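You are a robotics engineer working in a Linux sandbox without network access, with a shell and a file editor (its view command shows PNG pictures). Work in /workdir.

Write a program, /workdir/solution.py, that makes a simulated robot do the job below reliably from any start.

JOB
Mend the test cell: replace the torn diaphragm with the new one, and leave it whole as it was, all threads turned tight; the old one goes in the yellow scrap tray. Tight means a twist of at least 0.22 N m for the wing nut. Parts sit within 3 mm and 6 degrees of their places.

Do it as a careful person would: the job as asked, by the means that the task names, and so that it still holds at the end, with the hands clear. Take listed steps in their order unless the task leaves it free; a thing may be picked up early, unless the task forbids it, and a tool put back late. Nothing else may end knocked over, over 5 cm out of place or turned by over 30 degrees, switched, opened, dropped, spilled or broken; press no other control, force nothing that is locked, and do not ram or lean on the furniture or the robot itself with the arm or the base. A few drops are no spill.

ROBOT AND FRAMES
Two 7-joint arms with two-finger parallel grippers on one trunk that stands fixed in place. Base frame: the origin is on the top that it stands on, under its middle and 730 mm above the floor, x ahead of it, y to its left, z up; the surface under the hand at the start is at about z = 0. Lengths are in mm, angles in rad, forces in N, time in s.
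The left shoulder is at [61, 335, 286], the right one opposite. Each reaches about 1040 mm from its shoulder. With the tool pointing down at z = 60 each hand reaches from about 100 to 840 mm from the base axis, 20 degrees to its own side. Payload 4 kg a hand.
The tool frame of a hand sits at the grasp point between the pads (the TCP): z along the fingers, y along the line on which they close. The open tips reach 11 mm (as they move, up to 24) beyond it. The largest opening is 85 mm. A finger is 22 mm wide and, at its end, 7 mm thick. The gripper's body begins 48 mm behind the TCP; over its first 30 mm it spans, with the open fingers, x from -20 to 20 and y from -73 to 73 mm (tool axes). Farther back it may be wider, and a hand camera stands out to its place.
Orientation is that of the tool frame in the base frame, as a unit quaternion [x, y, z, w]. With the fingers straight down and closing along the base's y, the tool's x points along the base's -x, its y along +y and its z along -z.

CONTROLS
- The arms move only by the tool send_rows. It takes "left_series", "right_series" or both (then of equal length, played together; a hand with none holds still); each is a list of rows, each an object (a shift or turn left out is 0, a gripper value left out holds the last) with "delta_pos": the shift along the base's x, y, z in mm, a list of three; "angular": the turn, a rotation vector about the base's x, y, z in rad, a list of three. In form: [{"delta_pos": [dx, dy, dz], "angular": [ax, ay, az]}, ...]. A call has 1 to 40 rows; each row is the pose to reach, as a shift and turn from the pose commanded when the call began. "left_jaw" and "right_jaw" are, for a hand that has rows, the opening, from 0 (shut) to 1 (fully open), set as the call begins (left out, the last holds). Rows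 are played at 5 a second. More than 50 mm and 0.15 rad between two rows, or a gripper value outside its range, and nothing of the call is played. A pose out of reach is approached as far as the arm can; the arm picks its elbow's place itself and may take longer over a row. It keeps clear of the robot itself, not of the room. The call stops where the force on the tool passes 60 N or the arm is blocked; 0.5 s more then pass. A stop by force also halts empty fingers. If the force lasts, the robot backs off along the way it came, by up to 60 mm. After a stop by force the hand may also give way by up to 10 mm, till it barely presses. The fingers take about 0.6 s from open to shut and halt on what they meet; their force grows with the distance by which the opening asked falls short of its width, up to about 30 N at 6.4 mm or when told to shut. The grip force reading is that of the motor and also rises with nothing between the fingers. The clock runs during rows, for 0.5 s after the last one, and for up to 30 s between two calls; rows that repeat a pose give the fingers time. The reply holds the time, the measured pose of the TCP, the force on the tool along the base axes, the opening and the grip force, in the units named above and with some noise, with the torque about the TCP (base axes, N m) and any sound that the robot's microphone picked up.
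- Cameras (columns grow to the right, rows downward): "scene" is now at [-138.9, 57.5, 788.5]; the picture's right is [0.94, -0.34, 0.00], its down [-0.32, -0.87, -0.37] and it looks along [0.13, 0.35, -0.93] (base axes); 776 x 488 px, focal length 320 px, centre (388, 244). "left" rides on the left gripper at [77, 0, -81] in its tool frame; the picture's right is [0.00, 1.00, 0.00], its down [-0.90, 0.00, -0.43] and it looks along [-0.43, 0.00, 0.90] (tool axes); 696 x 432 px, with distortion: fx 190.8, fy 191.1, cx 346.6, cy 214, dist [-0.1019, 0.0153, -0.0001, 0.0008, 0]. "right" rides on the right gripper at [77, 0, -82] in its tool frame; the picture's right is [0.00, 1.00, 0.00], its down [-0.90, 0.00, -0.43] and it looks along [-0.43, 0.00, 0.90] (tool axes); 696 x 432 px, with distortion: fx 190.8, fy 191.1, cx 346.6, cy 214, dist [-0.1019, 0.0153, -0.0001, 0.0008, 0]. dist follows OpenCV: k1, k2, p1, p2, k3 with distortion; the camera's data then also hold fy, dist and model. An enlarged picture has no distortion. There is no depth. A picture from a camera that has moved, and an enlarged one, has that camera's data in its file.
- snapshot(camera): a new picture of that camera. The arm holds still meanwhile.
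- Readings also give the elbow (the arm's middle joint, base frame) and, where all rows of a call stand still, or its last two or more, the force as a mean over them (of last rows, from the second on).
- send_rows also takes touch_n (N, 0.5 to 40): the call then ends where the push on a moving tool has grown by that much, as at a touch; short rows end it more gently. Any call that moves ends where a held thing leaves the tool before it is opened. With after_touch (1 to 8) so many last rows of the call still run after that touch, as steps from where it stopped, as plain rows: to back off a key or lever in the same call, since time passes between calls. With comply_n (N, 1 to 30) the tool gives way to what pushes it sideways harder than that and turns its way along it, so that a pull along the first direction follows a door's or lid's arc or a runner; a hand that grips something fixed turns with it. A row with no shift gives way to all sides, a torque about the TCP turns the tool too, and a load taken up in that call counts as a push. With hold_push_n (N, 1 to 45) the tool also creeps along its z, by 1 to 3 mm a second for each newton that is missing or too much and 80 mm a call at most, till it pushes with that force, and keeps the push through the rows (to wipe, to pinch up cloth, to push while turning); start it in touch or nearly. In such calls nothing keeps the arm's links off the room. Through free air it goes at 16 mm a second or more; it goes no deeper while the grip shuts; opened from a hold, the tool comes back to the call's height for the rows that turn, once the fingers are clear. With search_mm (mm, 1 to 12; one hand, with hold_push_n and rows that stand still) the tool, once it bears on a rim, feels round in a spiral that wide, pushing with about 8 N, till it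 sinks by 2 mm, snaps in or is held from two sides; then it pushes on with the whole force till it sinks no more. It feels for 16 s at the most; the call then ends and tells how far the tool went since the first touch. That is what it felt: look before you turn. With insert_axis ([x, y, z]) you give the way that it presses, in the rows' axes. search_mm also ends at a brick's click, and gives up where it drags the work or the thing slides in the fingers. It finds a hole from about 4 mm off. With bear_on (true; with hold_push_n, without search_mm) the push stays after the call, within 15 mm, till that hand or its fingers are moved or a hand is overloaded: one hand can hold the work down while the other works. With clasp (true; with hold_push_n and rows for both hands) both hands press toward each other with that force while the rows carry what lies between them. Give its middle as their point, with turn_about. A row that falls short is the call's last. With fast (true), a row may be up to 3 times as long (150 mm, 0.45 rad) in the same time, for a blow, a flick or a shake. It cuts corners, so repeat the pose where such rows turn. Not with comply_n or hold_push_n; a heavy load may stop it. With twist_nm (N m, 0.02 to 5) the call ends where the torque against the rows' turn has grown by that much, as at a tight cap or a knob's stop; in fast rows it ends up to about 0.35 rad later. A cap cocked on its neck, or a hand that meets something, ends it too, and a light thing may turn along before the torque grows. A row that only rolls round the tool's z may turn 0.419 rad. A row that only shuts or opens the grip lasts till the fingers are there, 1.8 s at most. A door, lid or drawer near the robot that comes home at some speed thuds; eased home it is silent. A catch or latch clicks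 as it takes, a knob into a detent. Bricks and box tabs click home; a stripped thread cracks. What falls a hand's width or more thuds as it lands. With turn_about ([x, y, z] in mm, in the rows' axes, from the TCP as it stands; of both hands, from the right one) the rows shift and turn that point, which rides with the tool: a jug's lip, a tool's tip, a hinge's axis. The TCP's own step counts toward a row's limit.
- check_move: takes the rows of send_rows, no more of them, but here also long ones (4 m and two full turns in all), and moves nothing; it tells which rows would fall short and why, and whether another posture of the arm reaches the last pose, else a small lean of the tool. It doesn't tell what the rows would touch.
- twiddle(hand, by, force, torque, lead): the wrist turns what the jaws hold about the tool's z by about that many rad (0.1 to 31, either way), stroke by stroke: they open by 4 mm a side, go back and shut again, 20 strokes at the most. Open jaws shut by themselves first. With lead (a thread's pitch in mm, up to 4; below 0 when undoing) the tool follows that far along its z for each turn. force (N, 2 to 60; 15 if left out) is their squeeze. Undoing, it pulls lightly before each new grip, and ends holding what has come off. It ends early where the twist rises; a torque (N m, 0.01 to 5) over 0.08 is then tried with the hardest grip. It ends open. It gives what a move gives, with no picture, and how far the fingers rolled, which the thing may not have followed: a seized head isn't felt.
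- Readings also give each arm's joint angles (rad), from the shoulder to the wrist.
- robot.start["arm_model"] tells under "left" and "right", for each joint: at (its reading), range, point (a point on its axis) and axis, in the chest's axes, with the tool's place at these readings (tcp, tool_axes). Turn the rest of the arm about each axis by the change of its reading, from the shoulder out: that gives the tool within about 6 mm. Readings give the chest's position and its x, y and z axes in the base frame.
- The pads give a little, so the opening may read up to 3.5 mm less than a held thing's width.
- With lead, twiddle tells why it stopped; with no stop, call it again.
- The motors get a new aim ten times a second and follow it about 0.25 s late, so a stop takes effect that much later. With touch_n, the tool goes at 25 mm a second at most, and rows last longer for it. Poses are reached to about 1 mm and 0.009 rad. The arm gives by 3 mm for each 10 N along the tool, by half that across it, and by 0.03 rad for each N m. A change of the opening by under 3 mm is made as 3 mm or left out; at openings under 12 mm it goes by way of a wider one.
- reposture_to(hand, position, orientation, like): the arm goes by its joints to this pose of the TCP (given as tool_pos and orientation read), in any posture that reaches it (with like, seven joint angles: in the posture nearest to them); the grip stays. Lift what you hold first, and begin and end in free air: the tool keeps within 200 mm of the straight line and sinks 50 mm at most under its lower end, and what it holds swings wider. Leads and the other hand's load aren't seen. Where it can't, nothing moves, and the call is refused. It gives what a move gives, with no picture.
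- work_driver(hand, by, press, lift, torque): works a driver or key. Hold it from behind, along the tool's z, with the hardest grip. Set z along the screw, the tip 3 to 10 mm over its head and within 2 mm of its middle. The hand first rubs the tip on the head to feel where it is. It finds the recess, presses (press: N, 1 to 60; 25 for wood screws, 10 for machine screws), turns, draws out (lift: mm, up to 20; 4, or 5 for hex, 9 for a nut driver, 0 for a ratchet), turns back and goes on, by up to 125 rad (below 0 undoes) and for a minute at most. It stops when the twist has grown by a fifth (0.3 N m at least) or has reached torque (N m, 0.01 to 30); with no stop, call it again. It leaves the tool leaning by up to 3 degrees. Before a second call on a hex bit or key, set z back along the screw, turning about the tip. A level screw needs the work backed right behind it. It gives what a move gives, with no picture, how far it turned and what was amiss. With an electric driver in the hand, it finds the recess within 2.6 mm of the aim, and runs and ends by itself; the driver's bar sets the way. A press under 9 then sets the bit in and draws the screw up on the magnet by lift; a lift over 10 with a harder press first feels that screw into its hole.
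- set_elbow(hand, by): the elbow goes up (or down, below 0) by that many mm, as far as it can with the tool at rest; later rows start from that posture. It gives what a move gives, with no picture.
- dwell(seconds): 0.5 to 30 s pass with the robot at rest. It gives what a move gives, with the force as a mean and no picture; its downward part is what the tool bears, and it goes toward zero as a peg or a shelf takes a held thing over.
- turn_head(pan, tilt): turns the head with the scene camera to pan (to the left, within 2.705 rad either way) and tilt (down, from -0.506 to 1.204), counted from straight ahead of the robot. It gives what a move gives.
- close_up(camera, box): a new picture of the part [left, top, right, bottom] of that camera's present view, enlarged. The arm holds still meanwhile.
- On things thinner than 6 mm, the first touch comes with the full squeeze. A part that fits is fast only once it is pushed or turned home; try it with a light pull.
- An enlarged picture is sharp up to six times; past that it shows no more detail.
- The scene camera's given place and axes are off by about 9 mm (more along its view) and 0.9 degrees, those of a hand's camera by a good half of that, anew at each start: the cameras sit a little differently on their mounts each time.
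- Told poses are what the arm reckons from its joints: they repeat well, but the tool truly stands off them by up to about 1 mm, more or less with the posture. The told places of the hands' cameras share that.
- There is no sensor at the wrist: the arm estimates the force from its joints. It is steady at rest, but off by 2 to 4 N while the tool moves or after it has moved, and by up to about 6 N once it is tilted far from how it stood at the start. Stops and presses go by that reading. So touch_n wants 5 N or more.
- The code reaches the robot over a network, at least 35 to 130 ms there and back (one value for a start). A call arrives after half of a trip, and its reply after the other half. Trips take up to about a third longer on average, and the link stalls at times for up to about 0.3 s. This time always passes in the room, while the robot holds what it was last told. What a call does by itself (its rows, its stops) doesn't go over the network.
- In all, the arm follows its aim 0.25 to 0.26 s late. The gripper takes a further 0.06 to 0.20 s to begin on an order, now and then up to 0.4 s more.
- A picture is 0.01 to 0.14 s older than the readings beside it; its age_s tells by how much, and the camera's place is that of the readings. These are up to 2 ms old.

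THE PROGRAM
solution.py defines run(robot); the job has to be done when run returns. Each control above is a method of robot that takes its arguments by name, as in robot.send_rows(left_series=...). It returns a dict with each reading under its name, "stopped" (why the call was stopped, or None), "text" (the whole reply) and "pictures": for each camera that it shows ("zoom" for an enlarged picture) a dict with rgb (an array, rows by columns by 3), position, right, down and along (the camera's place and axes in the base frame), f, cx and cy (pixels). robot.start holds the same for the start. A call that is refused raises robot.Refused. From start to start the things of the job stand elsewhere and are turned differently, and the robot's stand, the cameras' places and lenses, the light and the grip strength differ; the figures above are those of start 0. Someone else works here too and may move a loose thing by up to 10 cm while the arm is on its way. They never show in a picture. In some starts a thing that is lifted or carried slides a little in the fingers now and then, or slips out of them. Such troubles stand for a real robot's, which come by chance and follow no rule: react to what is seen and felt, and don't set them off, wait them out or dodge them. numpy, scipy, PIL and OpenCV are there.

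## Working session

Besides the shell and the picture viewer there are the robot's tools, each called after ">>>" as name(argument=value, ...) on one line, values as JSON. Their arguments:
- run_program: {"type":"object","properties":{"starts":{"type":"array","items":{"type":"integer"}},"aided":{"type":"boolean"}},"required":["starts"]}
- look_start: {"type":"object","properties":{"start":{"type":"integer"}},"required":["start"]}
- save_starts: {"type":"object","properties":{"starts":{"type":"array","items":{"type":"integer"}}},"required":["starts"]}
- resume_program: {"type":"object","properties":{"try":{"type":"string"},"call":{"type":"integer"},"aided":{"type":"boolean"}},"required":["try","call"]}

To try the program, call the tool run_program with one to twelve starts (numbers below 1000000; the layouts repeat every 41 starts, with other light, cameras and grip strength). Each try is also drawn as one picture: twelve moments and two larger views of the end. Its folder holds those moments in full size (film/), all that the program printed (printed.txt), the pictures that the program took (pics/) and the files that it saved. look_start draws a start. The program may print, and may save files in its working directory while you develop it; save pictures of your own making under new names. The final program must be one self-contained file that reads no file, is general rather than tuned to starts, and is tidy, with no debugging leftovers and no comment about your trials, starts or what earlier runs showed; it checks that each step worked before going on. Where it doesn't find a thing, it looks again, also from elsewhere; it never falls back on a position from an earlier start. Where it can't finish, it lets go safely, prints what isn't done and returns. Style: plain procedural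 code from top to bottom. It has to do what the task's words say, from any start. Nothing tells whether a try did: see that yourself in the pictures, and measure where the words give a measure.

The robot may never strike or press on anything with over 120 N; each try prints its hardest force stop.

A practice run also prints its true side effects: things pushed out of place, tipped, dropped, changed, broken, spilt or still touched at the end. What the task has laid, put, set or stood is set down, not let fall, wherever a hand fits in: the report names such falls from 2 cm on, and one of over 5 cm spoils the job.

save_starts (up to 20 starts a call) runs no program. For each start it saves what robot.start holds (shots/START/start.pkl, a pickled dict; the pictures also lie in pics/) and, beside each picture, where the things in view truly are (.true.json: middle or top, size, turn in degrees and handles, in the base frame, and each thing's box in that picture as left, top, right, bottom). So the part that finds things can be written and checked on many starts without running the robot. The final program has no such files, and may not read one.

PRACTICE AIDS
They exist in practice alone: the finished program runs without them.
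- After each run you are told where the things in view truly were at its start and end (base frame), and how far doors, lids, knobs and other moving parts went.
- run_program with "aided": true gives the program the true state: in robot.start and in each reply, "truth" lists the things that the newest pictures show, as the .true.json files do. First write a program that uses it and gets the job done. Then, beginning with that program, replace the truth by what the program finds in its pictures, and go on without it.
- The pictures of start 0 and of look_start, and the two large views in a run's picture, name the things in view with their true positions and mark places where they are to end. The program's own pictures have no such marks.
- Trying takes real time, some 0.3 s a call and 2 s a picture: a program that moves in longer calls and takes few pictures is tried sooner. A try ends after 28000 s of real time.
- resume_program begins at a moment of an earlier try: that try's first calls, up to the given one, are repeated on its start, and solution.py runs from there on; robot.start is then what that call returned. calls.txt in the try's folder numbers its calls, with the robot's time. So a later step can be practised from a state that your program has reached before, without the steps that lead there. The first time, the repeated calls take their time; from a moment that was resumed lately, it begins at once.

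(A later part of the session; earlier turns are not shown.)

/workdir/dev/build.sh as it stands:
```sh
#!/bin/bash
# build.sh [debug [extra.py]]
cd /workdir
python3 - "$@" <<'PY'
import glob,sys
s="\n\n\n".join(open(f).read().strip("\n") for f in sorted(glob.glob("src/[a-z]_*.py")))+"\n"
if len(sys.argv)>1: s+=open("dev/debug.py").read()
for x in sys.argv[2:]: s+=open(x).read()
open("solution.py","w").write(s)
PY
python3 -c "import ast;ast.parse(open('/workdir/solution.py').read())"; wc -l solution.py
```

```bash
cd /workdir; cat src/i_handle.py src/k_job.py
```

```text
# ------------------------------------------------------- finding and moving

LOOSE = [2, 2, 2, 0.15, 0.15, 0.15]
CLOSING_IN = (1.5, 1, 0.6, 0.4, 0.3, 0.25)


def middle_of(job, name):
    thing = job["things"][name]
    corners = corners_of(thing["solids"])
    return apply(thing["pose"], corners[:, 2].max() / 2 * UP), np.linalg.norm(corners[:, :2], axis=1).max()


def neighbours(job, name):
    """The things that may hide some of a part, as (solids, pose)."""
    place = job["things"][name]["pose"][:3, 3]
    return [(thing["solids"], thing["pose"]) for other, thing in job["things"].items()
            if other != name and apart(thing["pose"][:3, 3], place) < 190]


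def tumbled(name, place):
    """The poses in which a part may lean or lie on a place."""
    poses = []
    for tilt, yaw in itertools.product(PARTS[name]["tilts"], range(0, 360, 15)):
        pose = standing(place, yaw * DEG) @ pose_of(turn=(tilt * DEG, 0, 0) if tilt > 0 else (0, tilt * DEG, 0))
        corners = apply(pose, corners_of(PARTS[name]["solids"]))
        poses.append(shifted(pose, place - (*corners[:, :2].mean(0), corners[:, 2].min())))
    return poses


def locate(job, name, reach=9.0, fallen=False):
    """Measures a part within reach of where it is thought to be; gives how well it fits, or nought if it is gone."""
    thing, others, period = job["things"][name], neighbours(job, name), PARTS[name]["period"]
    middle, radius = middle_of(job, name)
    view, coarse = take_view(job, middle, radius + reach + 12), max(0.75, reach / 22)

    def fit(poses, spread):
        rough = search(view, thing["solids"], poses, others, grid(reach, coarse), coarse, count=3, gap=1.5)
        return best_fit(view, thing["solids"], rough, others, spread, (1.35 * coarse, 1, 0.6, 0.4, 0.3, 0.25))

    span, step = (1.2 * reach * DEG, 3 * DEG) if name == "cover" else (period / 2, period / 15)
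    turned = [thing["pose"] @ standing((0, 0, 0), yaw) for yaw in (np.arange(-span, span, step) if period else [0.0])]
    if tilt_of(thing["pose"]) > ASKEW:
        pose, quality = fit(turned if name == "spring" else [thing["pose"]], LOOSE)
    else:
        pose, quality = fit(turned, [2, 2, 0, 0, 0, 0.1 * bool(period)])
    if fallen:
        other_pose, other_quality = fit(turned + tumbled(name, thing["pose"][:3, 3]), LOOSE)
        if other_quality > quality + 0.06:
            pose, quality = other_pose, other_quality
    elif pose is not None and on_cell(job, middle) and name not in NUTS:
        other_pose, other_quality = best_fit(view, thing["solids"], [pose], others, LOOSE, CLOSING_IN)
        if other_quality > quality + 0.1 and tilt_of(other_pose) > 2.5 * ASKEW:
            pose, quality = other_pose, other_quality
    twins = [at[:3, 3] for solids, at in others if solids is thing["solids"]]
    if quality < GOOD_FIT or any(apart(twin, pose[:3, 3]) < 12 for twin in twins):
        return 0.0
    thing["pose"] = pose
    return quality


def strays(job, name, view):
    """Poses for a lost part at what a view shows on ground that was bare, the known things left out."""
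    places = job["places"]
    shown = past_the_robot(view, places, columns(job)) & (job["ground"] == 0)
    for other, thing in job["things"].items():
        if other != name:
            shown &= cv2.dilate(footprint(places, thing["solids"], thing["pose"], view["pose"][:3, 3]), disc(4)) == 0
    return blobs(view, places, shown, PARTS[name]["solids"])


def whereabouts(job, name):
    """Yields the pose that a part was left in, unless it is lost, and then those at which the lookouts show it."""
    thing = job["things"][name]
    if not thing.pop("lost", False):
        yield thing["pose"]
    last = thing["pose"] if tilt_of(thing["pose"]) < ASKEW else fallen_pose(job, name, thing["pose"])
    for view in lookouts(job, last[:3, 3]):
        seen, near = [], [pose for pose in strays(job, name, view) if apart(pose[:3, 3], last[:3, 3]) < 200]
        for thing["pose"] in [last] + near[:4]:
            seen.append((locate(job, name, 45 if name == "cover" else 30, fallen=True), thing["pose"]))
        thing["pose"] = last
        yield from (pose for quality, pose in sorted(seen, key=lambda pair: -pair[0]) if quality)


def over_cell(job, name):
    """Brings the hand back over the middle of the cell, and the arm into its best posture.

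    The hand rolls after, on or before the way, whichever keeps it clear."""
    now, place, ways = stance_now(job), job["things"]["cell"]["pose"][:3, 3], []
    goal = hover(job, name, np.r_[place, easy_azimuth(job, place), now[4] if job["held"] else 0])
    for height in (max(goal[2], now[2]), LOOKOUT):
        start, end = at_height(now, height), at_height(goal, height)
        ways += [[start, corner, end] for corner in (np.r_[end[:3], now[3], end[4]], end, np.r_[start[:3], end[3:]])]
    ways.sort(key=lambda way: not passable(job, [job["ground"]] * 2, hand_points(85), way))
    way = next((way for way in ways if reachable(job, way)), None)
    if way and all(arrived(job, stance) or glide(job, stance) for stance in way):
        swing_elbow_out(job)


def come_over(job, name, goals_of):
    """Brings the open hand over a part and sees it there; gives the stance that takes it, and if it is a makeshift."""
    thing = job["things"][name]
    if abs(elbow_astray(job)) > ELBOW_PLAY:
        over_cell(job, name)
    for thing["pose"] in itertools.islice(whereabouts(job, name), 10):
        for _ in range(3):
            plan = plan_fetching(job, name, goals_of)
            if plan is None:
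                over_cell(job, name)
                plan = plan_fetching(job, name, goals_of)
            if not (plan and travel(job, hover(job, name, plan[0]), thing["opening"]) and locate(job, name)):
                break
            planned, makeshift = plan
            azimuth = min(grip_azimuths(job, name), key=lambda angle: abs(angle - planned[3]))
            stance = grip_stance(job, name, azimuth, planned[4])
            if apart(stance, planned) < 4 and abs(azimuth - planned[3]) < 0.2:
                return stance, makeshift
    raise Trouble(f"the {name} was not found within reach")


def view_in_hand(job, name):
    middle, radius = middle_of(job, name)
    return take_view(job, middle, min(radius, 40) + 14)


def note_grip(job, name):
    """Notes how a part sits between the jaws that have just shut on it, and how it looks there."""
    thing, tool = job["things"][name], tool_pose(job)
    thing["pose"] = shifted(thing["pose"], -apply(inverse(tool), thing["pose"][:3, 3])[1] * tool[:3, 1])
    view = view_in_hand(job, name)
    points, runs = seen_edges(view, thing["solids"], thing["pose"], neighbours(job, name), 1.0)
    pixels, normals = edges_in_picture(view, thing["pose"], points, runs)
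    telling = np.abs((normals * unit(project(view, apply(thing["pose"], points) - UP) - pixels)).sum(1)) > 0.7
    job["held"] = {"name": name, "pose": inverse(tool) @ thing["pose"], "opening": reading(job, "opening"),
                   "edges": (points[telling], runs[telling])}
    if telling.any():
        job["held"]["look"] = edge_profiles(view, thing["pose"], *job["held"]["edges"])


def measure_sag(job, view):
    """Sees how far the held part has slid down in the fingers."""
    held = job["held"]
    if "look" not in held:
        return
    pose, sags = tool_pose(job) @ held["pose"], np.arange(-2, 14, 0.25)
    likeness = np.array([edge_profiles(view, shifted(pose, -sag * UP), *held["edges"]) @ held["look"] for sag in sags])
    if likeness.max() > max(0.35, likeness[sags < 1.5].max() + 0.2):
        held["pose"] = inverse(tool_pose(job)) @ shifted(pose, -sags[likeness.argmax()] * UP)


def measure_twist(job, view):
    """Sees how far the held cover has turned about its round boss; gives that angle."""
    pose = tool_pose(job) @ job["held"]["pose"]
    turned = [pose @ standing((0, 0, 0), yaw) for yaw in np.arange(-15, 16) * DEG]
    rough = search(view, COVER, turned, [], np.zeros((1, 3)), 1.0, count=3, gap=1.5)
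    seen, quality = best_fit(view, COVER, rough, [], [1, 1, 1, 0.01, 0.01, 0.05], CLOSING_IN)
    twist = yaw_of(inverse(pose) @ seen) if quality > GOOD_FIT else 0.0
    if abs(twist) < 0.8 * DEG:
        return 0.0
    job["held"]["pose"] = job["held"]["pose"] @ standing((0, 0, 0), twist)
    return twist


def pick(job, name, goals_of):
    """Takes a part and lifts it clear; tells whether the hand then holds it fit for its goals."""
    thing = job["things"][name]
    stance, makeshift = come_over(job, name, goals_of)
    thing.setdefault("first seen", thing["pose"][:3, 3])
    if makeshift and tilt_of(thing["pose"]) < ASKEW:
        thing["awkward"] = thing.get("awkward", []) + [thing["pose"][:3, 3]]
    if feel_down(job, stance, (30, 20, 0)) or (makeshift and arrived(job, stance, 6)):
        send(job, STILL * 3, 0)
    if -4.5 < reading(job, "opening") - thing["width"] < 2.5 + 3 * makeshift:
        note_grip(job, name)
    else:
        send(job, STILL * 2, thing["opening"])
        thing["lost"] = True
    rise(job, hover(job, name, stance)[2])
    if makeshift:
        park_held(job)
        if job["held"]:
            raise Trouble(f"there is no room to stand the {name} anew")
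    return job["held"] is not None


def lower_onto(job, goal, azimuth):
    """Feels the held part down onto a goal, if need be at spots round it; tells whether it got all the way."""
    held, snug = job["held"], goal["slack"] == SNUG
    rings = ((0, 1), (0.8, 6), (1.7, 8)) if snug else ((0, 1),)
    for shift in [radius * heading(azimuth + i * TURN / count) for radius, count in rings for i in range(count)]:
        view = view_in_hand(job, held["name"])
        measure_sag(job, view)
        if held["name"] == "cover":
            azimuth -= measure_twist(job, view)
        points = load_points(job, held["name"], held["pose"])
        stance = placing_stance(held["pose"], points, goal["pose"][:3, 3] + shift, azimuth)
        ready = at_height(stance, stance[2] + goal["entry"] + 6)
        if not feel_down(job, ready, (14, 7, 0)):
            return False
        for force, most in ((6, 1.6), (14 if shift.any() else 10, 1.6 if snug else 8)):
            press_down(job, stance[2] - 6, force)
            gap = stance_now(job)[2] - stance[2]
            if not job["held"] or gap < most:
                return job["held"] is not None and (gap > -3 or not snug)
        rise(job, ready[2] + 14)
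        if not job["held"]:
            break
    return False


def tray_has_moved(job):
    """Looks once more where the tray stands."""
    before = job["things"]["tray"]["pose"][:3, 3]
    find_by_colour(job, "tray", [take_view(job)], before)
    return apart(job["things"]["tray"]["pose"][:3, 3], before) > 10


def bring(job, name, goals_of):
    """Carries the held part to one of its goals and down onto it, still gripped; gives that goal."""
    goals, stuck = goals_of(job, name), False
    for _ in range(6):
        if not (job["held"] and goals):
            break
        plan = plan_placing(job, name, skyline(job, name), job["held"]["pose"], stance_now(job), goals)
        if plan is None and stuck:
            break
        stuck = plan is None
        if stuck:
            over_cell(job, name)
            continue
        goal, above = plan[0], hover(job, name, plan[1])
        there = travel(job, above)
        if there and goals_of is in_tray:
            if tray_has_moved(job):
                goals = goals_of(job, name)
                continue
            there = arrived(job, above) or travel(job, above)
        if there and job["held"] and lower_onto(job, goal, above[3]):
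            return goal
        rise(job, above[2])
        goals = [other for other in goals if apart(other["pose"][:3, 3], goal["pose"][:3, 3]) > 12]
    return None


def release(job, name, goal):
    """Lets a part go on its goal and draws the hand up; tells whether the part is then seen there, and level."""
    thing, stance = job["things"][name], stance_now(job)
    job["held"] = None
    send(job, STILL * 3, thing["opening"])
    thing["lost"] = tilt_of(thing["pose"]) > TOPPLED
    thing["pose"] = standing((*thing["pose"][:2, 3], goal["pose"][2, 3]), yaw_of(thing["pose"]))
    rise(job, hover(job, name, stance)[2])
    return (locate(job, name) > 0 and tilt_of(thing["pose"]) < ASKEW
            and apart(thing["pose"][:3, 3], goal["pose"][:3, 3]) < goal["slack"])


def park_held(job):
    """Sets whatever is held down on the bench."""
    if job["held"]:
        name = job["held"]["name"]
        goal = bring(job, name, parking)
        if goal:
            release(job, name, goal)


def carry(job, name, goals_of):
    """Moves a part onto one of its goals."""
    for _ in range(6):
        if job["held"] or pick(job, name, goals_of):
            goal = bring(job, name, goals_of)
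            if goal and release(job, name, goal):
                return
            park_held(job)
    raise Trouble(f"the {name} could not be set in place")
# ----------------------------------------------------------------- the job

def open_cell(job):
    job["strokes"] = {name: plan_stroke(job, name) for name in NUTS}
    allot_parking(job)
    for name in NUTS:
        unscrew(job, name)
        carry(job, name, parking)
    for name in STACK:
        carry(job, name, parking)


def scrap_torn(job):
    things = job["things"]
    for _ in range(3):
        carry(job, "torn diaphragm", in_tray)
        tray_has_moved(job)
        x, y, _ = apply(inverse(things["tray"]["pose"]), things["torn diaphragm"]["pose"][:3, 3])
        if abs(x) < 60 and abs(y) < 50:
            return
    raise Trouble("the torn diaphragm doesn't lie in the tray")


def fit_new(job):
    carry(job, "new diaphragm", seat)


def close_cell(job):
    for name in reversed(STACK):
        carry(job, name, seat)


def tighten_nuts(job):
    """Runs one nut just home, so that the cover stays level, tightens the other, and then goes over both."""
    one, other = reversed(NUTS)
    for name, height in ((one, PARTS[one]["seat"]), (other, 0.0)):
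        start_thread(job, name)
        run_down(job, name, height)
    for name in (one, other):
        reach_nut(job, name)
        run_down(job, name)
        if not locate(job, name, 3):
            raise Trouble(f"the {name} doesn't sit on the cover")


def clear_away(job):
    """Sets down what is still held, lets go and lifts the hand away."""
    park_held(job)
    while job["held"] and stance_now(job)[2] > 25 and not press_down(job, 20, 8):
        pass
    job["held"] = None
    send(job, STILL * 3, reading(job, "opening") + 20)
    rise(job, 220)


def run(robot):
    start = robot.start
    job = {"robot": robot, "readings": dict(start), "hand": "right", "mount": np.eye(4), "things": {},
           "held": None, "lots": {},
           "bases": {hand: np.array([*start["arm_model"][hand]["point"][0][:2], 0.0]) for hand in SIDES}}
    steps = [("find the things", survey), ("open the cell", open_cell),
             ("put the torn diaphragm in the tray", scrap_torn), ("fit the new diaphragm", fit_new),
             ("put the cell together", close_cell), ("tighten the wing nuts", tighten_nuts)]
    try:
        while steps:
            steps[0][1](job)
            steps.pop(0)
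        print("The test cell is mended and the torn diaphragm lies in the tray.")
    except (Trouble, robot.Refused) as trouble:
        print(f"Stopped: {trouble}. Not done: {'; '.join(what for what, _ in steps)}.")
    try:
        clear_away(job)
    except (Trouble, robot.Refused) as trouble:
        print(f"The hand could not be cleared away: {trouble}.")
```

```bash
cd /workdir; cat src/j_nuts.py src/g_survey.py
```

```text
# ----------------------------------------------------------- the wing nuts

STUD_TIP = 68.0
ROLL_OPENING = 48
PRIED = 8.65
AMPLE_TWIST = 0.36


def plan_stroke(job, name):
    """The middle of half a turn of azimuths that the hand can roll through over a nut's stud, with some to spare."""
    place = apply(seat_of(job, name), PARTS[name]["grip"] * UP)
    maps, points = skyline(job, name), hand_points(ROLL_OPENING)
    for spare, turn in itertools.product((0.3, 0.1), sorted(range(-120, 50, 8), key=lambda degrees: abs(degrees + 24))):
        middle = np.r_[place, arm_bearing(job, place) + SIDES[job["hand"]] * turn * DEG, 0]
        over = at_height(middle, CLEAR)
        ends = middle + (0, 0, 13, QUARTER + spare, 0), middle - (0, 0, 0, QUARTER + 0.22, 0)
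        way = [over, middle, *ends, middle, over]
        if passable(job, maps, points, way) and reachable(job, way):
            return middle[3]
    raise Trouble(f"the hand can't turn the {name}")


def grip_wings(job, name, azimuth):
    """Rolls the open jaws to an azimuth round a nut on its stud and shuts them; tells whether they hold its wings."""
    goal = grip_stance(job, name, azimuth, 0)
    if reading(job, "opening") < ROLL_OPENING - 4:
        send(job, STILL * 2, ROLL_OPENING)
    send(job, rolling_rows(azimuth - stance_now(job)[3]))
    keep_elbow_up(job)
    if not (arrived(job, goal, 1.8) or glide(job, goal) or glide(job, goal)):
        raise Trouble(f"the hand can't roll over the {name}")
    send(job, STILL * 2, 0)
    return 5 < reading(job, "opening") < 10


def leave_stud(job, name):
    """Rolls the hand to the middle of its stroke and lifts it."""
    if not job["held"]:
        send(job, STILL * 2, ROLL_OPENING)
    stance = np.r_[stance_now(job)[:3], job["strokes"][name], 0]
    rise(job, stance[2] + 8 * bool(job["held"]))
    send(job, rolling_rows(stance[3] - stance_now(job)[3]))
    rise(job, hover(job, name, stance)[2])


def reach_nut(job, name):
    """Looks how a nut stands on its stud and grips its wings."""
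    thing, middle = job["things"][name], job["strokes"][name]
    if not on_cell(job, stance_now(job)):
        over_cell(job, name)
    for turn in (0, -0.6, 0.6, 0):
        stance = grip_stance(job, name, middle, 0)
        over = hover(job, name, stance)
        if travel(job, over + (0, 0, 0, turn, 0), ROLL_OPENING) and locate(job, name, 3):
            thing["pose"][:2, 3] = stance[:2]
            if (arrived(job, over) or glide(job, over)) and feel_down(job, stance, (30, 20, 0)):
                if grip_wings(job, name, middle + wrap(yaw_of(thing["pose"]) - middle, TURN / 2)):
                    return
            leave_stud(job, name)
    raise Trouble(f"the {name} can't be gripped on its stud")


def regrip(job, name, roll):
    """Lets a nut's wings go and takes them again half a turn from there."""
    if not grip_wings(job, name, stance_now(job)[3] + roll):
        leave_stud(job, name)
        reach_nut(job, name)


def turn_nut(job, name, angle, sink=0.0, **options):
    """Rolls the gripped nut along its thread; tells whether the roll was stopped."""
    thing, before = job["things"][name], stance_now(job)[3]
    stopped = send(job, rolling_rows(angle, PITCH * angle / TURN - sink), **options)
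    turned = stance_now(job)[3] - before
    thing["pose"] = standing(thing["pose"][:3, 3] + PITCH * turned / TURN * UP, before + turned)
    return stopped or abs(turned - angle) > 0.1


def comes_off(job):
    """Pulls lightly on the gripped nut; tells whether it follows, and else takes the pull back."""
    before = stance_now(job)[2]
    send(job, straight_rows(5 * UP))
    if stance_now(job)[2] > before + 1.3:
        return True
    send(job, straight_rows(-5 * UP))
    return False


def unscrew(job, name):
    """Turns a nut off its stud and lifts it."""
    reach_nut(job, name)
    thing = job["things"][name]
    for _ in range(24):
        turn_nut(job, name, max(job["strokes"][name] + QUARTER - stance_now(job)[3], 0.05))
        in_hand = inverse(tool_pose(job)) @ thing["pose"]
        if thing["pose"][2, 3] > STUD_TIP - 2.5 and reading(job, "opening") > 5 and comes_off(job):
            thing["pose"] = tool_pose(job) @ in_hand
            note_grip(job, name)
            leave_stud(job, name)
            return
        regrip(job, name, -TURN / 2)
    raise Trouble(f"the {name} doesn't come off")


def on_stud(job, name):
    pose = shifted(seat_of(job, name), (STUD_TIP - PARTS[name]["seat"]) * UP)
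    return [{"pose": pose, "entry": 1, "slack": SNUG, "azimuths": [job["strokes"][name]]}]


def start_thread(job, name):
    """Sets a nut on its stud and turns it till a pull shows that the thread has taken."""
    for _ in range(6):
        if (job["held"] or pick(job, name, on_stud)) and bring(job, name, on_stud):
            held, job["held"] = job["held"], None
            job["things"][name]["pose"] = on_stud(job, name)[0]["pose"]
            turn_nut(job, name, -QUARTER, sink=1.0, twist_nm=0.5)
            if not comes_off(job):
                return
            job["held"] = held
            leave_stud(job, name)
        park_held(job)
    raise Trouble(f"the {name} doesn't take the thread")


def feels_tight(job, name):
    """Turns the gripped nut on in small steps while the twist grows; tells whether it then was ample.

    The twist is what the reading drops by as the jaws let go."""
    for _ in range(8):
        twist = reading(job, "ft_torque")[2]
        if twist > 0.6 or reading(job, "opening") > PRIED:
            send(job, STILL * 3, ROLL_OPENING)
            if twist - reading(job, "ft_torque")[2] > AMPLE_TWIST:
                return True
            regrip(job, name, 0)
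        if stance_now(job)[3] < job["strokes"][name] - QUARTER - 0.1:
            break
        turn_nut(job, name, -0.1)
    return False


def run_down(job, name, height=0.0):
    """Turns the gripped nut down till it is tight or its foot is at a height, and lets it go."""
    thing, low = job["things"][name], job["strokes"][name] - QUARTER
    for _ in range(36):
        angle = (height - thing["pose"][2, 3]) / PITCH * TURN
        if angle > -0.1:
            break
        if stance_now(job)[3] < low + 0.08:
            regrip(job, name, TURN / 2)
        stopped = turn_nut(job, name, max(low - stance_now(job)[3], angle), twist_nm=0.45)
        if (stopped or reading(job, "opening") > PRIED) and feels_tight(job, name):
            break
    else:
        raise Trouble(f"the {name} doesn't come tight")
    leave_stud(job, name)
    if thing["pose"][2, 3] > PARTS[name]["seat"] + 2.2:
        raise Trouble(f"the {name} binds before it is home")
# -------------------------------------------------------------- the survey

HIGH = 350.0
GOOD_FIT = 0.25


def stand_aside(job, hand, place):
    """Lifts the hand that isn't needed and swings it away from a place."""
    job["hand"] = hand
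    rise(job, HIGH + 50)
    base, start = job["bases"][hand], stance_now(job)
    first, radius = arm_bearing(job, start), apart(start, base)
    swing = arm_bearing(job, place) - SIDES[hand] * 120 * DEG - first
    if swing * SIDES[hand] < 0:
        way = [np.r_[base + (radius + (500 - radius) * share) * heading(first + swing * share) + start[2] * UP,
                     start[3] + swing * share, 0] for share in np.linspace(0, 1, int(abs(swing) / 0.07) + 2)[1:]]
        send(job, rows_through(job, way[:40]))


def fit_cell(view, poses, reach, step):
    """The closed cell's seeming pose near one of some poses, and how well it matches.

    Its height is left free, since the camera's told place may be off along its view."""
    poses = [shifted(pose, height * UP) for pose in poses for height in np.arange(-24, 25, 2.5 * step)]
    rough = search(view, CLOSED_CELL, poses, [], grid(reach, step), step, count=4, gap=6)
    return best_fit(view, CLOSED_CELL, rough, [], [4, 4, 8, 0.01, 0.01, 0.05], (step, 2, 1.5, 1, 0.7, 0.5), gap=3)


def cell_seen_from_above(job, guess):
    """Takes the better placed hand high over a guess; gives the cell's pose if it is there."""
    place = guess[:3, 3]
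    idle, hand = sorted(SIDES, key=lambda name: -abs(apart(place, job["bases"][name]) - 480))
    job["hand"] = hand
    rise(job, HIGH)
    stand_aside(job, idle, place)
    job["hand"] = hand
    yaw = easy_azimuth(job, place) + wrap(yaw_of(guess) - easy_azimuth(job, place), TURN / 2)
    stance = np.r_[place[:2], HIGH, yaw, 0]
    if not (reachable(job, [stance]) and travel(job, stance, 85)):
        return None
    take_view(job)
    poses = [standing(place, yaw + turn) for turn in np.arange(-15, 16, 3) * DEG]
    pose, quality = fit_cell(take_view(job, place + 40 * UP, 170), poses, 60, 4)
    return standing(pose[:3, 3] * (1, 1, 0), yaw_of(pose)) if quality > GOOD_FIT else None


def find_cell(job):
    pictures = job["robot"].start["pictures"]
    pan, tilt = job["readings"]["head pan, tilt"]
    for look in (None, (pan + 0.5, tilt), (pan - 0.5, tilt), (0.0, 0.9), (-pan, tilt)):
        if look:
            order(job, "turn_head", pan=float(np.clip(look[0], -2.7, 2.7)), tilt=min(look[1], 1.2))
            pictures = order(job, "snapshot", camera="scene")["pictures"]
        for score, guess in cell_candidates(view_of(pictures["scene"]), 3):
            pose = cell_seen_from_above(job, guess) if score > 0.45 else None
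            if pose is not None:
                return pose
    raise Trouble("the test cell was not found")


def measure_cell(job, guess):
    """Views the closed cell from several sides; gives its pose and wide views of the bench round it."""
    place = guess[:3, 3]
    yaw = easy_azimuth(job, place) + wrap(yaw_of(guess) - easy_azimuth(job, place))
    swing_elbow_out(job)
    wide, close, guesses = [], [], []
    for along, height, roll in ((0, 240, 60), (60, 240, 0), (-60, 240, 0), (-20, 150, 0), (0, 150, -70),
                                (0, 150, -135), (0, 240, -135)):
        stance = np.r_[place + along * heading(yaw) + height * UP, yaw + SIDES[job["hand"]] * roll * DEG, 0]
        if reachable(job, [stance]) and travel(job, stance):
            wide.append(take_view(job))
            close.append(take_view(job, place + 40 * UP, 115))
            guesses.append(fit_cell(close[-1], [guess], 36, 2)[0])
    if len(close) < 3:
        raise Trouble("the hand can't view the cell from enough sides")
    pose, job["mount"], quality = calibrate(close, CLOSED_CELL, guesses)
    if quality < GOOD_FIT:
        raise Trouble("the cell doesn't look as it should")
    for view in wide:
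        view["pose"] = view["told"] @ job["mount"]
    return pose, wide


def columns(job):
    """The robot's own uprights, as (foot, radius)."""
    return [(base, 50) for base in job["bases"].values()] + [(np.zeros(3), 62)]


def map_ground(job):
    """Notes how high the unknown things may be that stand where the bench wasn't seen bare."""
    places = job["places"]
    known = sum(footprint(places, thing["solids"][:1], thing["pose"]) for thing in job["things"].values())
    unknown = (~job["bare"] & (cv2.dilate(known, disc(14)) == 0)).astype(np.uint8)
    unknown = cv2.morphologyEx(unknown, cv2.MORPH_OPEN, disc(4))
    depth = cv2.distanceTransform(unknown, cv2.DIST_L2, 5) * MAP_STEP
    job["ground"] = unknown * np.minimum(12 + 2.5 * depth, 280).astype(np.float32)
    for foot, radius in columns(job):
        job["ground"][np.linalg.norm(places - foot, axis=2) < radius - 10] = 160


def lookouts(job, place):
    """Takes the hand to one high stance after the other, from over a place outward, and yields the view from each."""
    visited = []
    for spot, turn in itertools.product(place * (1, 1, 0) + sorted(grid(240, 40), key=np.linalg.norm), (0, -60, 60)):
        if len(visited) < 9 and all(apart(spot, other) > 85 for other in visited):
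            azimuth = easy_azimuth(job, spot) + SIDES[job["hand"]] * turn * DEG
            stance = np.r_[spot - 50 * heading(azimuth) + LOOKOUT * UP, azimuth, 0]
            way = [at_height(stance_now(job), max(CLEAR, stance_now(job)[2])), stance]
            if (passable(job, [job["ground"]] * 2, hand_points(85), way) and reachable(job, way)
                    and rise(job, CLEAR) and travel(job, stance, None if job["held"] else 85)):
                visited.append(spot)
                yield take_view(job)


def find_by_colour(job, name, views, place):
    """Notes where the tray or the new diaphragm stands, from views at hand or else from the lookouts."""
    solids, *look = (TRAY, 24, is_yellow, (130, 110)) if name == "tray" else (DIAPHRAGM, 3, is_red, (55, 55))
    for some in itertools.chain([views], ([view] for view in lookouts(job, place))):
        found = [patch for view in some for patch in patches(view, job["places"], *look)]
        if found:
            pose = min(found, key=lambda patch: patch[0])[1]
            job["things"][name] = dict(PARTS.get(name, {}), solids=solids, pose=pose)
            return
    raise Trouble(f"the {name} was not found")


def seat_of(job, name):
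    return job["things"]["cell"]["pose"] @ standing((NUTS.get(name, 0), 0, PARTS[name]["seat"]))


def survey(job):
    """Finds the cell, the bare bench, the tray and the new diaphragm."""
    cell, views = measure_cell(job, find_cell(job))
    job["things"]["cell"] = {"solids": OPEN_CELL, "pose": cell}
    for name in list(NUTS) + STACK + ["torn diaphragm"]:
        job["things"][name] = dict(PARTS[name], pose=seat_of(job, name))
    job["places"] = (cell[:3, 3] + grid(420, MAP_STEP)).reshape(421, 421, 3)
    job["bare"] = sum(bare_bench(view, job["places"], cell, columns(job)) for view in views) > 0
    map_ground(job)
    for name in ("tray", "new diaphragm"):
        find_by_colour(job, name, views, cell[:3, 3])
    map_ground(job)
```

```bash
cd /workdir; cat src/d_vision.py src/e_scene.py
```

```text
# ------------------------------------------------------------------ vision

def view_of(picture, mount=np.eye(4)):
    """A picture with its camera; mount is the camera's true pose in its told one."""
    told = np.eye(4)
    told[:3] = np.stack([picture[key] for key in ("right", "down", "along", "position")], 1)
    told[:3, :3] = Rotation.from_matrix(told[:3, :3]).as_matrix()
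    return {"told": told, "pose": told @ mount, "rgb": np.asarray(picture["rgb"]), "dist": picture.get("dist"),
            "focal": np.array([picture["f"], picture.get("fy", picture["f"])]),
            "centre": np.array([picture["cx"], picture["cy"]]), "fingers": [], "slopes": {}}


def project(view, points):
    local = apply(inverse(view["pose"]), points)
    flat = local[..., :2] / np.maximum(local[..., 2:], 1e-3)
    if view["dist"] is not None:
        k1, k2, p1, p2, k3 = view["dist"]
        flat = np.clip(flat, -9, 9)
        x, y = flat[..., 0], flat[..., 1]
        r2 = x * x + y * y
        gain = 1 + r2 * (k1 + r2 * (k2 + r2 * k3))
        flat = np.stack([x * gain + 2 * p1 * x * y + p2 * (r2 + 2 * x * x),
                         y * gain + p1 * (r2 + 2 * y * y) + 2 * p2 * x * y], -1)
    return flat * view["focal"] + view["centre"] - 0.5


def in_frame(view, pixels, margin=4):
    rows, columns = view["rgb"].shape[:2]
    return ((pixels >= margin) & (pixels < np.array([columns, rows]) - margin)).all(-1)


def pixels_per_mm(view, point):
    return view["focal"][0] / max(30.0, apply(inverse(view["pose"]), point)[2])


def pick_up(image, pixels):
    """The image's values at any array of pixel places."""
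    flat = np.clip(pixels, -5, 5000).astype(np.float32).reshape(-1, pixels.shape[-2], 2)
    values = [cv2.remap(image, flat[i:i + 30000], None, cv2.INTER_LINEAR) for i in range(0, len(flat), 30000)]
    return np.concatenate(values).reshape(pixels.shape[:-1] + image.shape[2:])


def slopes(view, blur):
    """The picture's structure tensor, in units of its own grain."""
    blur = max(1.0, round(blur * 2) / 2)
    if blur not in view["slopes"]:
        smooth = cv2.GaussianBlur(np.log(view["rgb"].astype(np.float32) + 25), (0, 0), blur)
        dx, dy = (cv2.Sobel(smooth, cv2.CV_32F, *order) for order in ((1, 0), (0, 1)))
        tensor = np.stack([(dx * dx).sum(2), (dx * dy).sum(2), (dy * dy).sum(2)], 2)
        grain = max(np.median(tensor[::3, ::3, 0] + tensor[::3, ::3, 2]), (0.03 / blur) ** 2)
        view["slopes"][blur] = tensor / np.float32(grain)
    return view["slopes"][blur]


def edge_strength(tensor, pixels, normals):
    """How much steeper the picture is across an edge than along it."""
    xx, xy, yy = np.moveaxis(pick_up(tensor, pixels), -1, 0)
    nx, ny = normals[..., 0], normals[..., 1]
    across = np.maximum(xx * nx * nx + 2 * xy * nx * ny + yy * ny * ny, 0)
    return np.maximum(np.sqrt(across) - 1.5 * np.sqrt(np.maximum(xx + yy - across, 0)), 0)


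def seen_edges(view, solids, pose, others, gap):
    """The part's edge points and directions, in its own frame, that show in the view."""
    eye = view["pose"][:3, 3]
    lines = [outline(solid, apply(inverse(pose), eye), gap) for solid in solids]
    points, runs = (np.concatenate(column) for column in zip(*lines))
    keep = in_frame(view, project(view, apply(pose, points)))
    points, runs = points[keep], runs[keep]
    keep = ~hidden(apply(pose, points), eye, [(solids, pose)] + list(others) + view["fingers"])
    return points[keep], runs[keep]


def edges_in_picture(view, pose, points, runs):
    pixels = project(view, apply(pose, points))
    ahead = unit(project(view, apply(pose, points + 0.1 * runs)) - pixels)
    return pixels, ahead[:, ::-1] * (1, -1)


def edge_offsets(view, pixels, normals, reach):
    """For each edge point, the way to the likeliest edge within reach, and a weight."""
    steps = np.linspace(-1, 1, 33) * max(2.0 * reach, 2.5)
    strength = edge_strength(slopes(view, reach / 4), pixels[:, None] + normals[:, None] * steps[:, None],
                             normals[:, None])
    before, here, after = strength[:, :-2], strength[:, 1:-1], strength[:, 2:]
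    merit = (here >= before) * (here > after) * here / (here + 4) * np.exp(-0.5 * (steps[1:-1] / max(reach, 1)) ** 2)
    best = np.arange(len(pixels)), merit.argmax(1)
    bend = np.minimum(before[best] - 2 * here[best] + after[best], -1e-6)
    offsets = steps[1:-1][best[1]] + np.clip((before[best] - after[best]) / (2 * bend), -1, 1) * (steps[1] - steps[0])
    return offsets, merit[best] * (here[best] > 1.5)


def nudged(pose, step, frame):
    """The pose shifted and turned by six numbers in the axes of a frame."""
    return frame @ pose_of(step[:3], step[3:]) @ inverse(frame) @ pose


def fit_step(rows, offsets, weights, reach, total, spread):
    """One robust least-squares step; spread is how far each number may stray from zero."""
    step = np.zeros(len(spread))
    for _ in range(4):
        weight = weights / (1 + ((offsets - rows @ step) / (0.5 * reach)) ** 2) ** 2 / reach ** 2
        step = np.linalg.solve(rows.T @ (rows * weight[:, None]) + np.diag(spread ** -2.0),
                               rows.T @ (weight * offsets) - total / spread ** 2)
    return step


def refine(view, solids, pose, others, spread, frame=None, reaches=(1.0, 0.6, 0.4, 0.3, 0.25), gap=1.5):
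    """Draws the part's edges onto those of the picture; gives the pose and how well they match."""
    frame = pose if frame is None else frame
    spread = np.maximum(spread, 1e-6)
    total = np.zeros(6)
    scale = pixels_per_mm(view, pose[:3, 3])
    for i, reach in enumerate(reaches):
        now = nudged(pose, total, frame)
        if i in (0, len(reaches) // 2):
            points, runs = seen_edges(view, solids, now, others, gap)
        if len(points) < 12:
            return now, 0.0
        pixels, normals = edges_in_picture(view, now, points, runs)
        offsets, weights = edge_offsets(view, pixels, normals, reach * scale)
        rows = np.stack([((project(view, apply(nudged(pose, total + step, frame), points)) - pixels) * normals).sum(1)
                         for step in 1e-4 * np.eye(6)], 1) / 1e-4
        total += fit_step(rows, offsets, weights, max(reach * scale, 1.0), total, spread)
    now = nudged(pose, total, frame)
    offsets, weights = edge_offsets(view, *edges_in_picture(view, now, points, runs), 0.25 * scale)
    return now, float(np.mean(weights * (np.abs(offsets) < max(0.4 * scale, 1.0))))


def search(view, solids, poses, others, shifts, coarse, count=1, gap=2.5):
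    """The best few of the poses, each tried at all the shifts, which lie about coarse apart."""
    found = []
    for pose in poses:
        points, runs = seen_edges(view, solids, pose, others, gap)
        if len(points) < 12:
            continue
        normals = edges_in_picture(view, pose, points, runs)[1]
        tensor = slopes(view, 0.6 * coarse * pixels_per_mm(view, pose[:3, 3]))
        strength = edge_strength(tensor, project(view, apply(pose, points) + shifts[:, None]), normals)
        scores = (strength / (strength + 4)).mean(1)
        for _ in range(count):
            best = scores.argmax()
            found.append((float(scores[best]), shifted(pose, shifts[best])))
            scores[np.linalg.norm(shifts - shifts[best], axis=1) < 2.5 * coarse] = -1
    return [pose for _, pose in sorted(found, key=lambda pair: -pair[0])[:count]]


def best_fit(view, solids, poses, others, spread, reaches, gap=1.5):
    """The best of some rough poses once each is refined, and how well it matches."""
    fits = [refine(view, solids, pose, others, spread, reaches=reaches, gap=gap) for pose in poses]
    return max(fits, key=lambda fit: fit[1], default=(None, 0.0))


def grid(reach, step, one=(1, 0, 0), other=(0, 1, 0)):
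    ticks = np.arange(-round(reach / step), round(reach / step) + 1) * step
    return (ticks[:, None, None] * np.array(one) + ticks[None, :, None] * np.array(other)).reshape(-1, 3)


def calibrate(views, solids, guesses):
    """Fits a standing thing's place and yaw together with the camera's mount; guesses has a pose per view.

    Gives the thing's pose, the mount, and how well the views then match."""
    spread = np.array([1e3, 1e3, 1e3, 6, 6, 8, 0.012, 0.012, 0.012])
    numbers = np.r_[guesses[-1][:2, 3], yaw_of(guesses[-1]), np.zeros(6)]

    def arrange(values):
        for view in views:
            view["pose"] = view["told"] @ pose_of(values[3:6], values[6:])
        return standing((values[0], values[1], 0), values[2])

    def misfit(values):
        pose = arrange(values)
        return np.concatenate([((project(view, apply(pose, points)) - targets) * normals).sum(1)
                               for view, (points, targets, normals) in zip(views, matches)]
                              + [0.3 * (values / spread)[3:]])

    for reaches in ((1, 0.7, 0.5), (2, 1.5, 1, 0.7, 0.5), (0.7, 0.5, 0.4)):
        matches = []
        for view, guess in zip(views, guesses):
            pose = refine(view, solids, guess, [], [3, 3, 3, 0.01, 0.01, 0.03], reaches=reaches, gap=3.0)[0]
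            points, runs = seen_edges(view, solids, pose, [], 3.0)
            pixels, normals = edges_in_picture(view, pose, points, runs)
            scale = pixels_per_mm(view, pose[:3, 3])
            offsets, weights = edge_offsets(view, pixels, normals, 0.4 * scale)
            matches.append((points, pixels + offsets[:, None] * normals, normals * weights[:, None] ** 0.5 / scale))
        numbers = least_squares(misfit, numbers, loss="soft_l1", f_scale=0.15,
                                x_scale=[1, 1, 0.01, 1, 1, 1, 0.01, 0.01, 0.01]).x
        guesses = [arrange(numbers)] * len(views)
    qualities = [refine(view, solids, guesses[0], [], np.zeros(6), reaches=(0.3,), gap=3.0)[1] for view in views]
    return guesses[0], pose_of(numbers[3:6], numbers[6:]), np.median(qualities)


def edge_profiles(view, pose, points, runs):
    """How the picture's edge strength runs across each of a part's edge points, scaled for comparing."""
    pixels, normals = edges_in_picture(view, pose, points, runs)
    scale = pixels_per_mm(view, pose[:3, 3])
    steps = np.linspace(-1.8, 1.8, 19)[:, None] * scale
    strength = edge_strength(slopes(view, 0.25 * scale), pixels[:, None] + normals[:, None] * steps, normals[:, None])
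    strength = strength / (strength + 4)
    return unit((strength - strength.mean(1, keepdims=True)).ravel())


MAP_STEP = 2.0


def on_level(view, pixels, height):
    """Where the sight lines through pixels of an undistorted view meet a level plane."""
    flat = (np.asarray(pixels) + 0.5 - view["centre"]) / view["focal"]
    rays, eye = np.c_[flat, np.ones(len(pixels))] @ view["pose"][:3, :3].T, view["pose"][:3, 3]
    return eye + rays * ((height - eye[2]) / np.minimum(rays[:, 2:], -0.05))


def cell_candidates(view, count):
    """Where the head camera's picture looks most like a drawing of the closed cell."""
    grey = cv2.GaussianBlur(np.log(view["rgb"].astype(np.float32).mean(2) + 15), (0, 0), 0.8)
    grey = cv2.copyMakeBorder(grey, 200, 200, 200, 200, cv2.BORDER_REPLICATE)
    found = []
    for place in grid(900, 120):
        middle = project(view, place + 40 * UP)
        if np.linalg.norm(place) > 950 or not in_frame(view, middle, -10):
            continue
        column, row = np.round(middle).astype(int) + 200
        for yaw in np.arange(0, 180, 9) * DEG:
            drawing = np.ones((240, 240), np.float32)
            for solid, shade in zip(CLOSED_CELL, CELL_SHADES):
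                pixels = project(view, apply(standing(place, yaw), solid["corners"])) - middle + 120
                cv2.fillConvexPoly(drawing, cv2.convexHull(np.round(pixels).astype(np.int32)), shade)
            mask = cv2.dilate((drawing < 1).astype(np.uint8), np.ones((9, 9), np.uint8))
            cv2.fillConvexPoly(mask, cv2.convexHull(cv2.findNonZero(mask)), 1)
            x, y, w, h = cv2.boundingRect(mask)
            drawing = cv2.GaussianBlur(np.log(drawing), (0, 0), 1.2)[y:y + h, x:x + w]
            window = grey[row + y - 150:row + y + h - 90, column + x - 150:column + x + w - 90]
            scores = cv2.matchTemplate(window, drawing, cv2.TM_CCOEFF_NORMED, mask=mask[y:y + h, x:x + w])
            score, at = cv2.minMaxLoc(np.where(np.abs(scores) <= 1, scores, 0))[1::2]
            found.append((score, standing(on_level(view, [middle + at - 30], 40)[0] - 40 * UP, yaw)))
    best = []
    for score, pose in sorted(found, key=lambda pair: -pair[0]):
        if len(best) < count and all(apart(pose[:3, 3], other[:3, 3]) > 60 for _, other in best):
            best.append((score, pose))
    return best


def disc(radius):
    return cv2.getStructuringElement(cv2.MORPH_ELLIPSE, (2 * round(radius / MAP_STEP) + 1,) * 2)


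def on_map(places, points):
    return (np.asarray(points)[..., 1::-1] - places[0, 0, 1::-1]) / MAP_STEP


def footprint(places, solids, pose, eye=None):
    """The part of the map that lies under a thing, or behind it for an eye."""
    mask = np.zeros(places.shape[:2], np.uint8)
    for solid in solids:
        corners = apply(pose, solid["corners"])
        if eye is not None:
            corners = eye + (corners - eye) * eye[2] / (eye[2] - corners[:, 2:])
        cv2.fillConvexPoly(mask, cv2.convexHull(np.round(on_map(places, corners)).astype(np.int32)), 1)
    return mask


def colours_on_map(view, places, height):
    """The view laid onto a level plane, as logarithms of its colours, and what of the plane it shows."""
    points = places + height * UP
    pixels = project(view, points)
    local = apply(inverse(view["pose"]), points)
    shown = in_frame(view, pixels) & (np.hypot(local[..., 0], local[..., 1]) < 2.2 * local[..., 2])
    smooth = cv2.GaussianBlur(np.log(view["rgb"].astype(np.float32) + 15), (0, 0), 0.8)
    return pick_up(smooth, pixels), shown


def past_the_robot(view, places, columns):
    """Which places the view shows with neither its own gripper nor one of the robot's columns in the way."""
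    eye = view["pose"][:3, 3]
    rays = (places - eye)[..., :2]
    shown = colours_on_map(view, places, 0)[1]
    for foot, radius in columns:
        share = np.clip(rays @ (foot - eye)[:2] / np.maximum((rays ** 2).sum(2), 1), 0, 1)
        shown &= np.linalg.norm(eye[:2] + share[..., None] * rays - foot[:2], axis=2) > radius + 6
    solids, tool = view["fingers"][0]
    start, ends = apply(inverse(tool), eye), apply(inverse(tool), places)
    for x in (15, -15):
        passing = start + (ends - start) * (start[0] - x) / np.maximum(start[0] - ends[..., :1], 1e-3)
        aside, ahead = np.abs(passing[..., 1]), passing[..., 2]
        shown &= (ahead > 22) | ((aside < 30) & (ahead > -35)) | (aside > 90)
    return shown


def bench_like(view, places, shown, sample):
    """Which of the shown places look smooth, and coloured as most of a sample of them."""
    tensor = pick_up(slopes(view, 1), project(view, places))
    smooth = shown & (tensor[..., 0] + tensor[..., 2] < 8)
    if (smooth & sample).sum() < 200:
        return None
    colours = colours_on_map(view, places, 0)[0]
    tint = colours - np.median(colours[smooth & sample], 0)
    return smooth & (np.ptp(tint, axis=2) < 0.3) & (np.abs(tint.mean(2)) < 0.75)


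def bare_bench(view, places, cell, columns):
    """One where the view shows bench that reaches up to the cell, else minus one, or nought where it shows nothing."""
    whole = {"corners": corners_of(CLOSED_CELL)}
    shown = past_the_robot(view, places, columns) & (footprint(places, [whole], cell, view["pose"][:3, 3]) == 0)
    plate = footprint(places, [PLATE], cell)
    beside = cv2.dilate(plate, disc(60)) > cv2.dilate(plate, disc(20))
    bench = bench_like(view, places, shown, beside)
    if bench is None:
        return np.zeros(plate.shape)
    bench = cv2.morphologyEx(bench.astype(np.uint8), cv2.MORPH_OPEN, disc(10))
    labels = cv2.connectedComponents(bench, connectivity=4)[1]
    names, counts = np.unique(labels[beside & (bench > 0)], return_counts=True)
    return shown * (2.0 * np.isin(labels, names[counts > 120]) - 1)


def blobs(view, places, shown, solids):
    """Poses for a part at the blots of about its size among the shown places, the likeliest first."""
    bench, eye = bench_like(view, places, shown, shown), view["pose"][:3, 3]
    if bench is None:
        return []
    blots = cv2.morphologyEx((shown & ~bench).astype(np.uint8), cv2.MORPH_CLOSE, disc(4))
    cv2.fillPoly(blots, cv2.findContours(blots, cv2.RETR_EXTERNAL, cv2.CHAIN_APPROX_SIMPLE)[0], 1)
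    blots = cv2.morphologyEx(blots, cv2.MORPH_OPEN, disc(6))
    found = []
    for contour in cv2.findContours(blots, cv2.RETR_EXTERNAL, cv2.CHAIN_APPROX_SIMPLE)[0]:
        corners = cv2.boxPoints(cv2.minAreaRect(contour))[:, ::-1] * MAP_STEP + places[0, 0, :2]
        pose = standing((*corners.mean(0), 0), bearing(max(np.diff(corners, axis=0), key=np.linalg.norm)))
        shade = footprint(places, solids, pose, eye) > 0
        if shade.any():
            misfit = abs(math.log(cv2.contourArea(contour) / (cv2.dilate(shade * np.uint8(1), disc(4)).sum()) + 1e-6))
            found.append((misfit, shifted(pose, pose[:3, 3] - places[shade].mean(0))))
    return [pose for misfit, pose in sorted(found, key=lambda pair: pair[0]) if misfit < 1.2]


def patches(view, places, height, test, sizes):
    """The patches of one colour on a level plane that have about these two sizes, as (misfit, pose)."""
    colours, shown = colours_on_map(view, places, height)
    tint = colours - np.median(colours[shown] - colours[shown][:, 1:2], 0)
    mask = cv2.morphologyEx((shown & test(*np.moveaxis(tint, 2, 0))).astype(np.uint8), cv2.MORPH_CLOSE, disc(4))
    found = []
    for contour in cv2.findContours(mask, cv2.RETR_EXTERNAL, cv2.CHAIN_APPROX_SIMPLE)[0]:
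        corners = cv2.boxPoints(cv2.minAreaRect(contour))[:, ::-1] * MAP_STEP + places[0, 0, :2]
        sides = sorted((corners[1] - corners[0], corners[2] - corners[1]), key=np.linalg.norm, reverse=True)
        misfit = np.abs(np.linalg.norm(sides, axis=1) + MAP_STEP - sizes).max()
        if misfit < 0.15 * sizes[0] + 4:
            found.append((misfit, standing((*corners.mean(0), 0), bearing(sides[0]))))
    return found


def is_red(red, green, blue):
    return (red - green > 0.55) & (green - blue < 0.35)


def is_yellow(red, green, blue):
    return (green - blue > 0.42) & (red - green > 0.05) & (red - green < 0.55)
```

```bash
cd /workdir; cp -r src src_030; dev/build.sh debug; time (SLIP=0.02 MISS=0.1 python3 dev/mock.py 0 36 | tail -40); grep -c -E "DEBUGERR|Traceback" /tmp/mk/log.txt
```

```text
1856 solution.py
The first wing nut has slipped out of the fingers.
The test cell is mended and the torn diaphragm lies in the tray.
0 468 86 3080 17.4
The spring cap has slipped out of the fingers.
The spring cap has slipped out of the fingers.
The test cell is mended and the torn diaphragm lies in the tray.
36 469 82 3156 19.2
0
real	0m37.343s
user	0m33.007s
sys	0m6.040s
```

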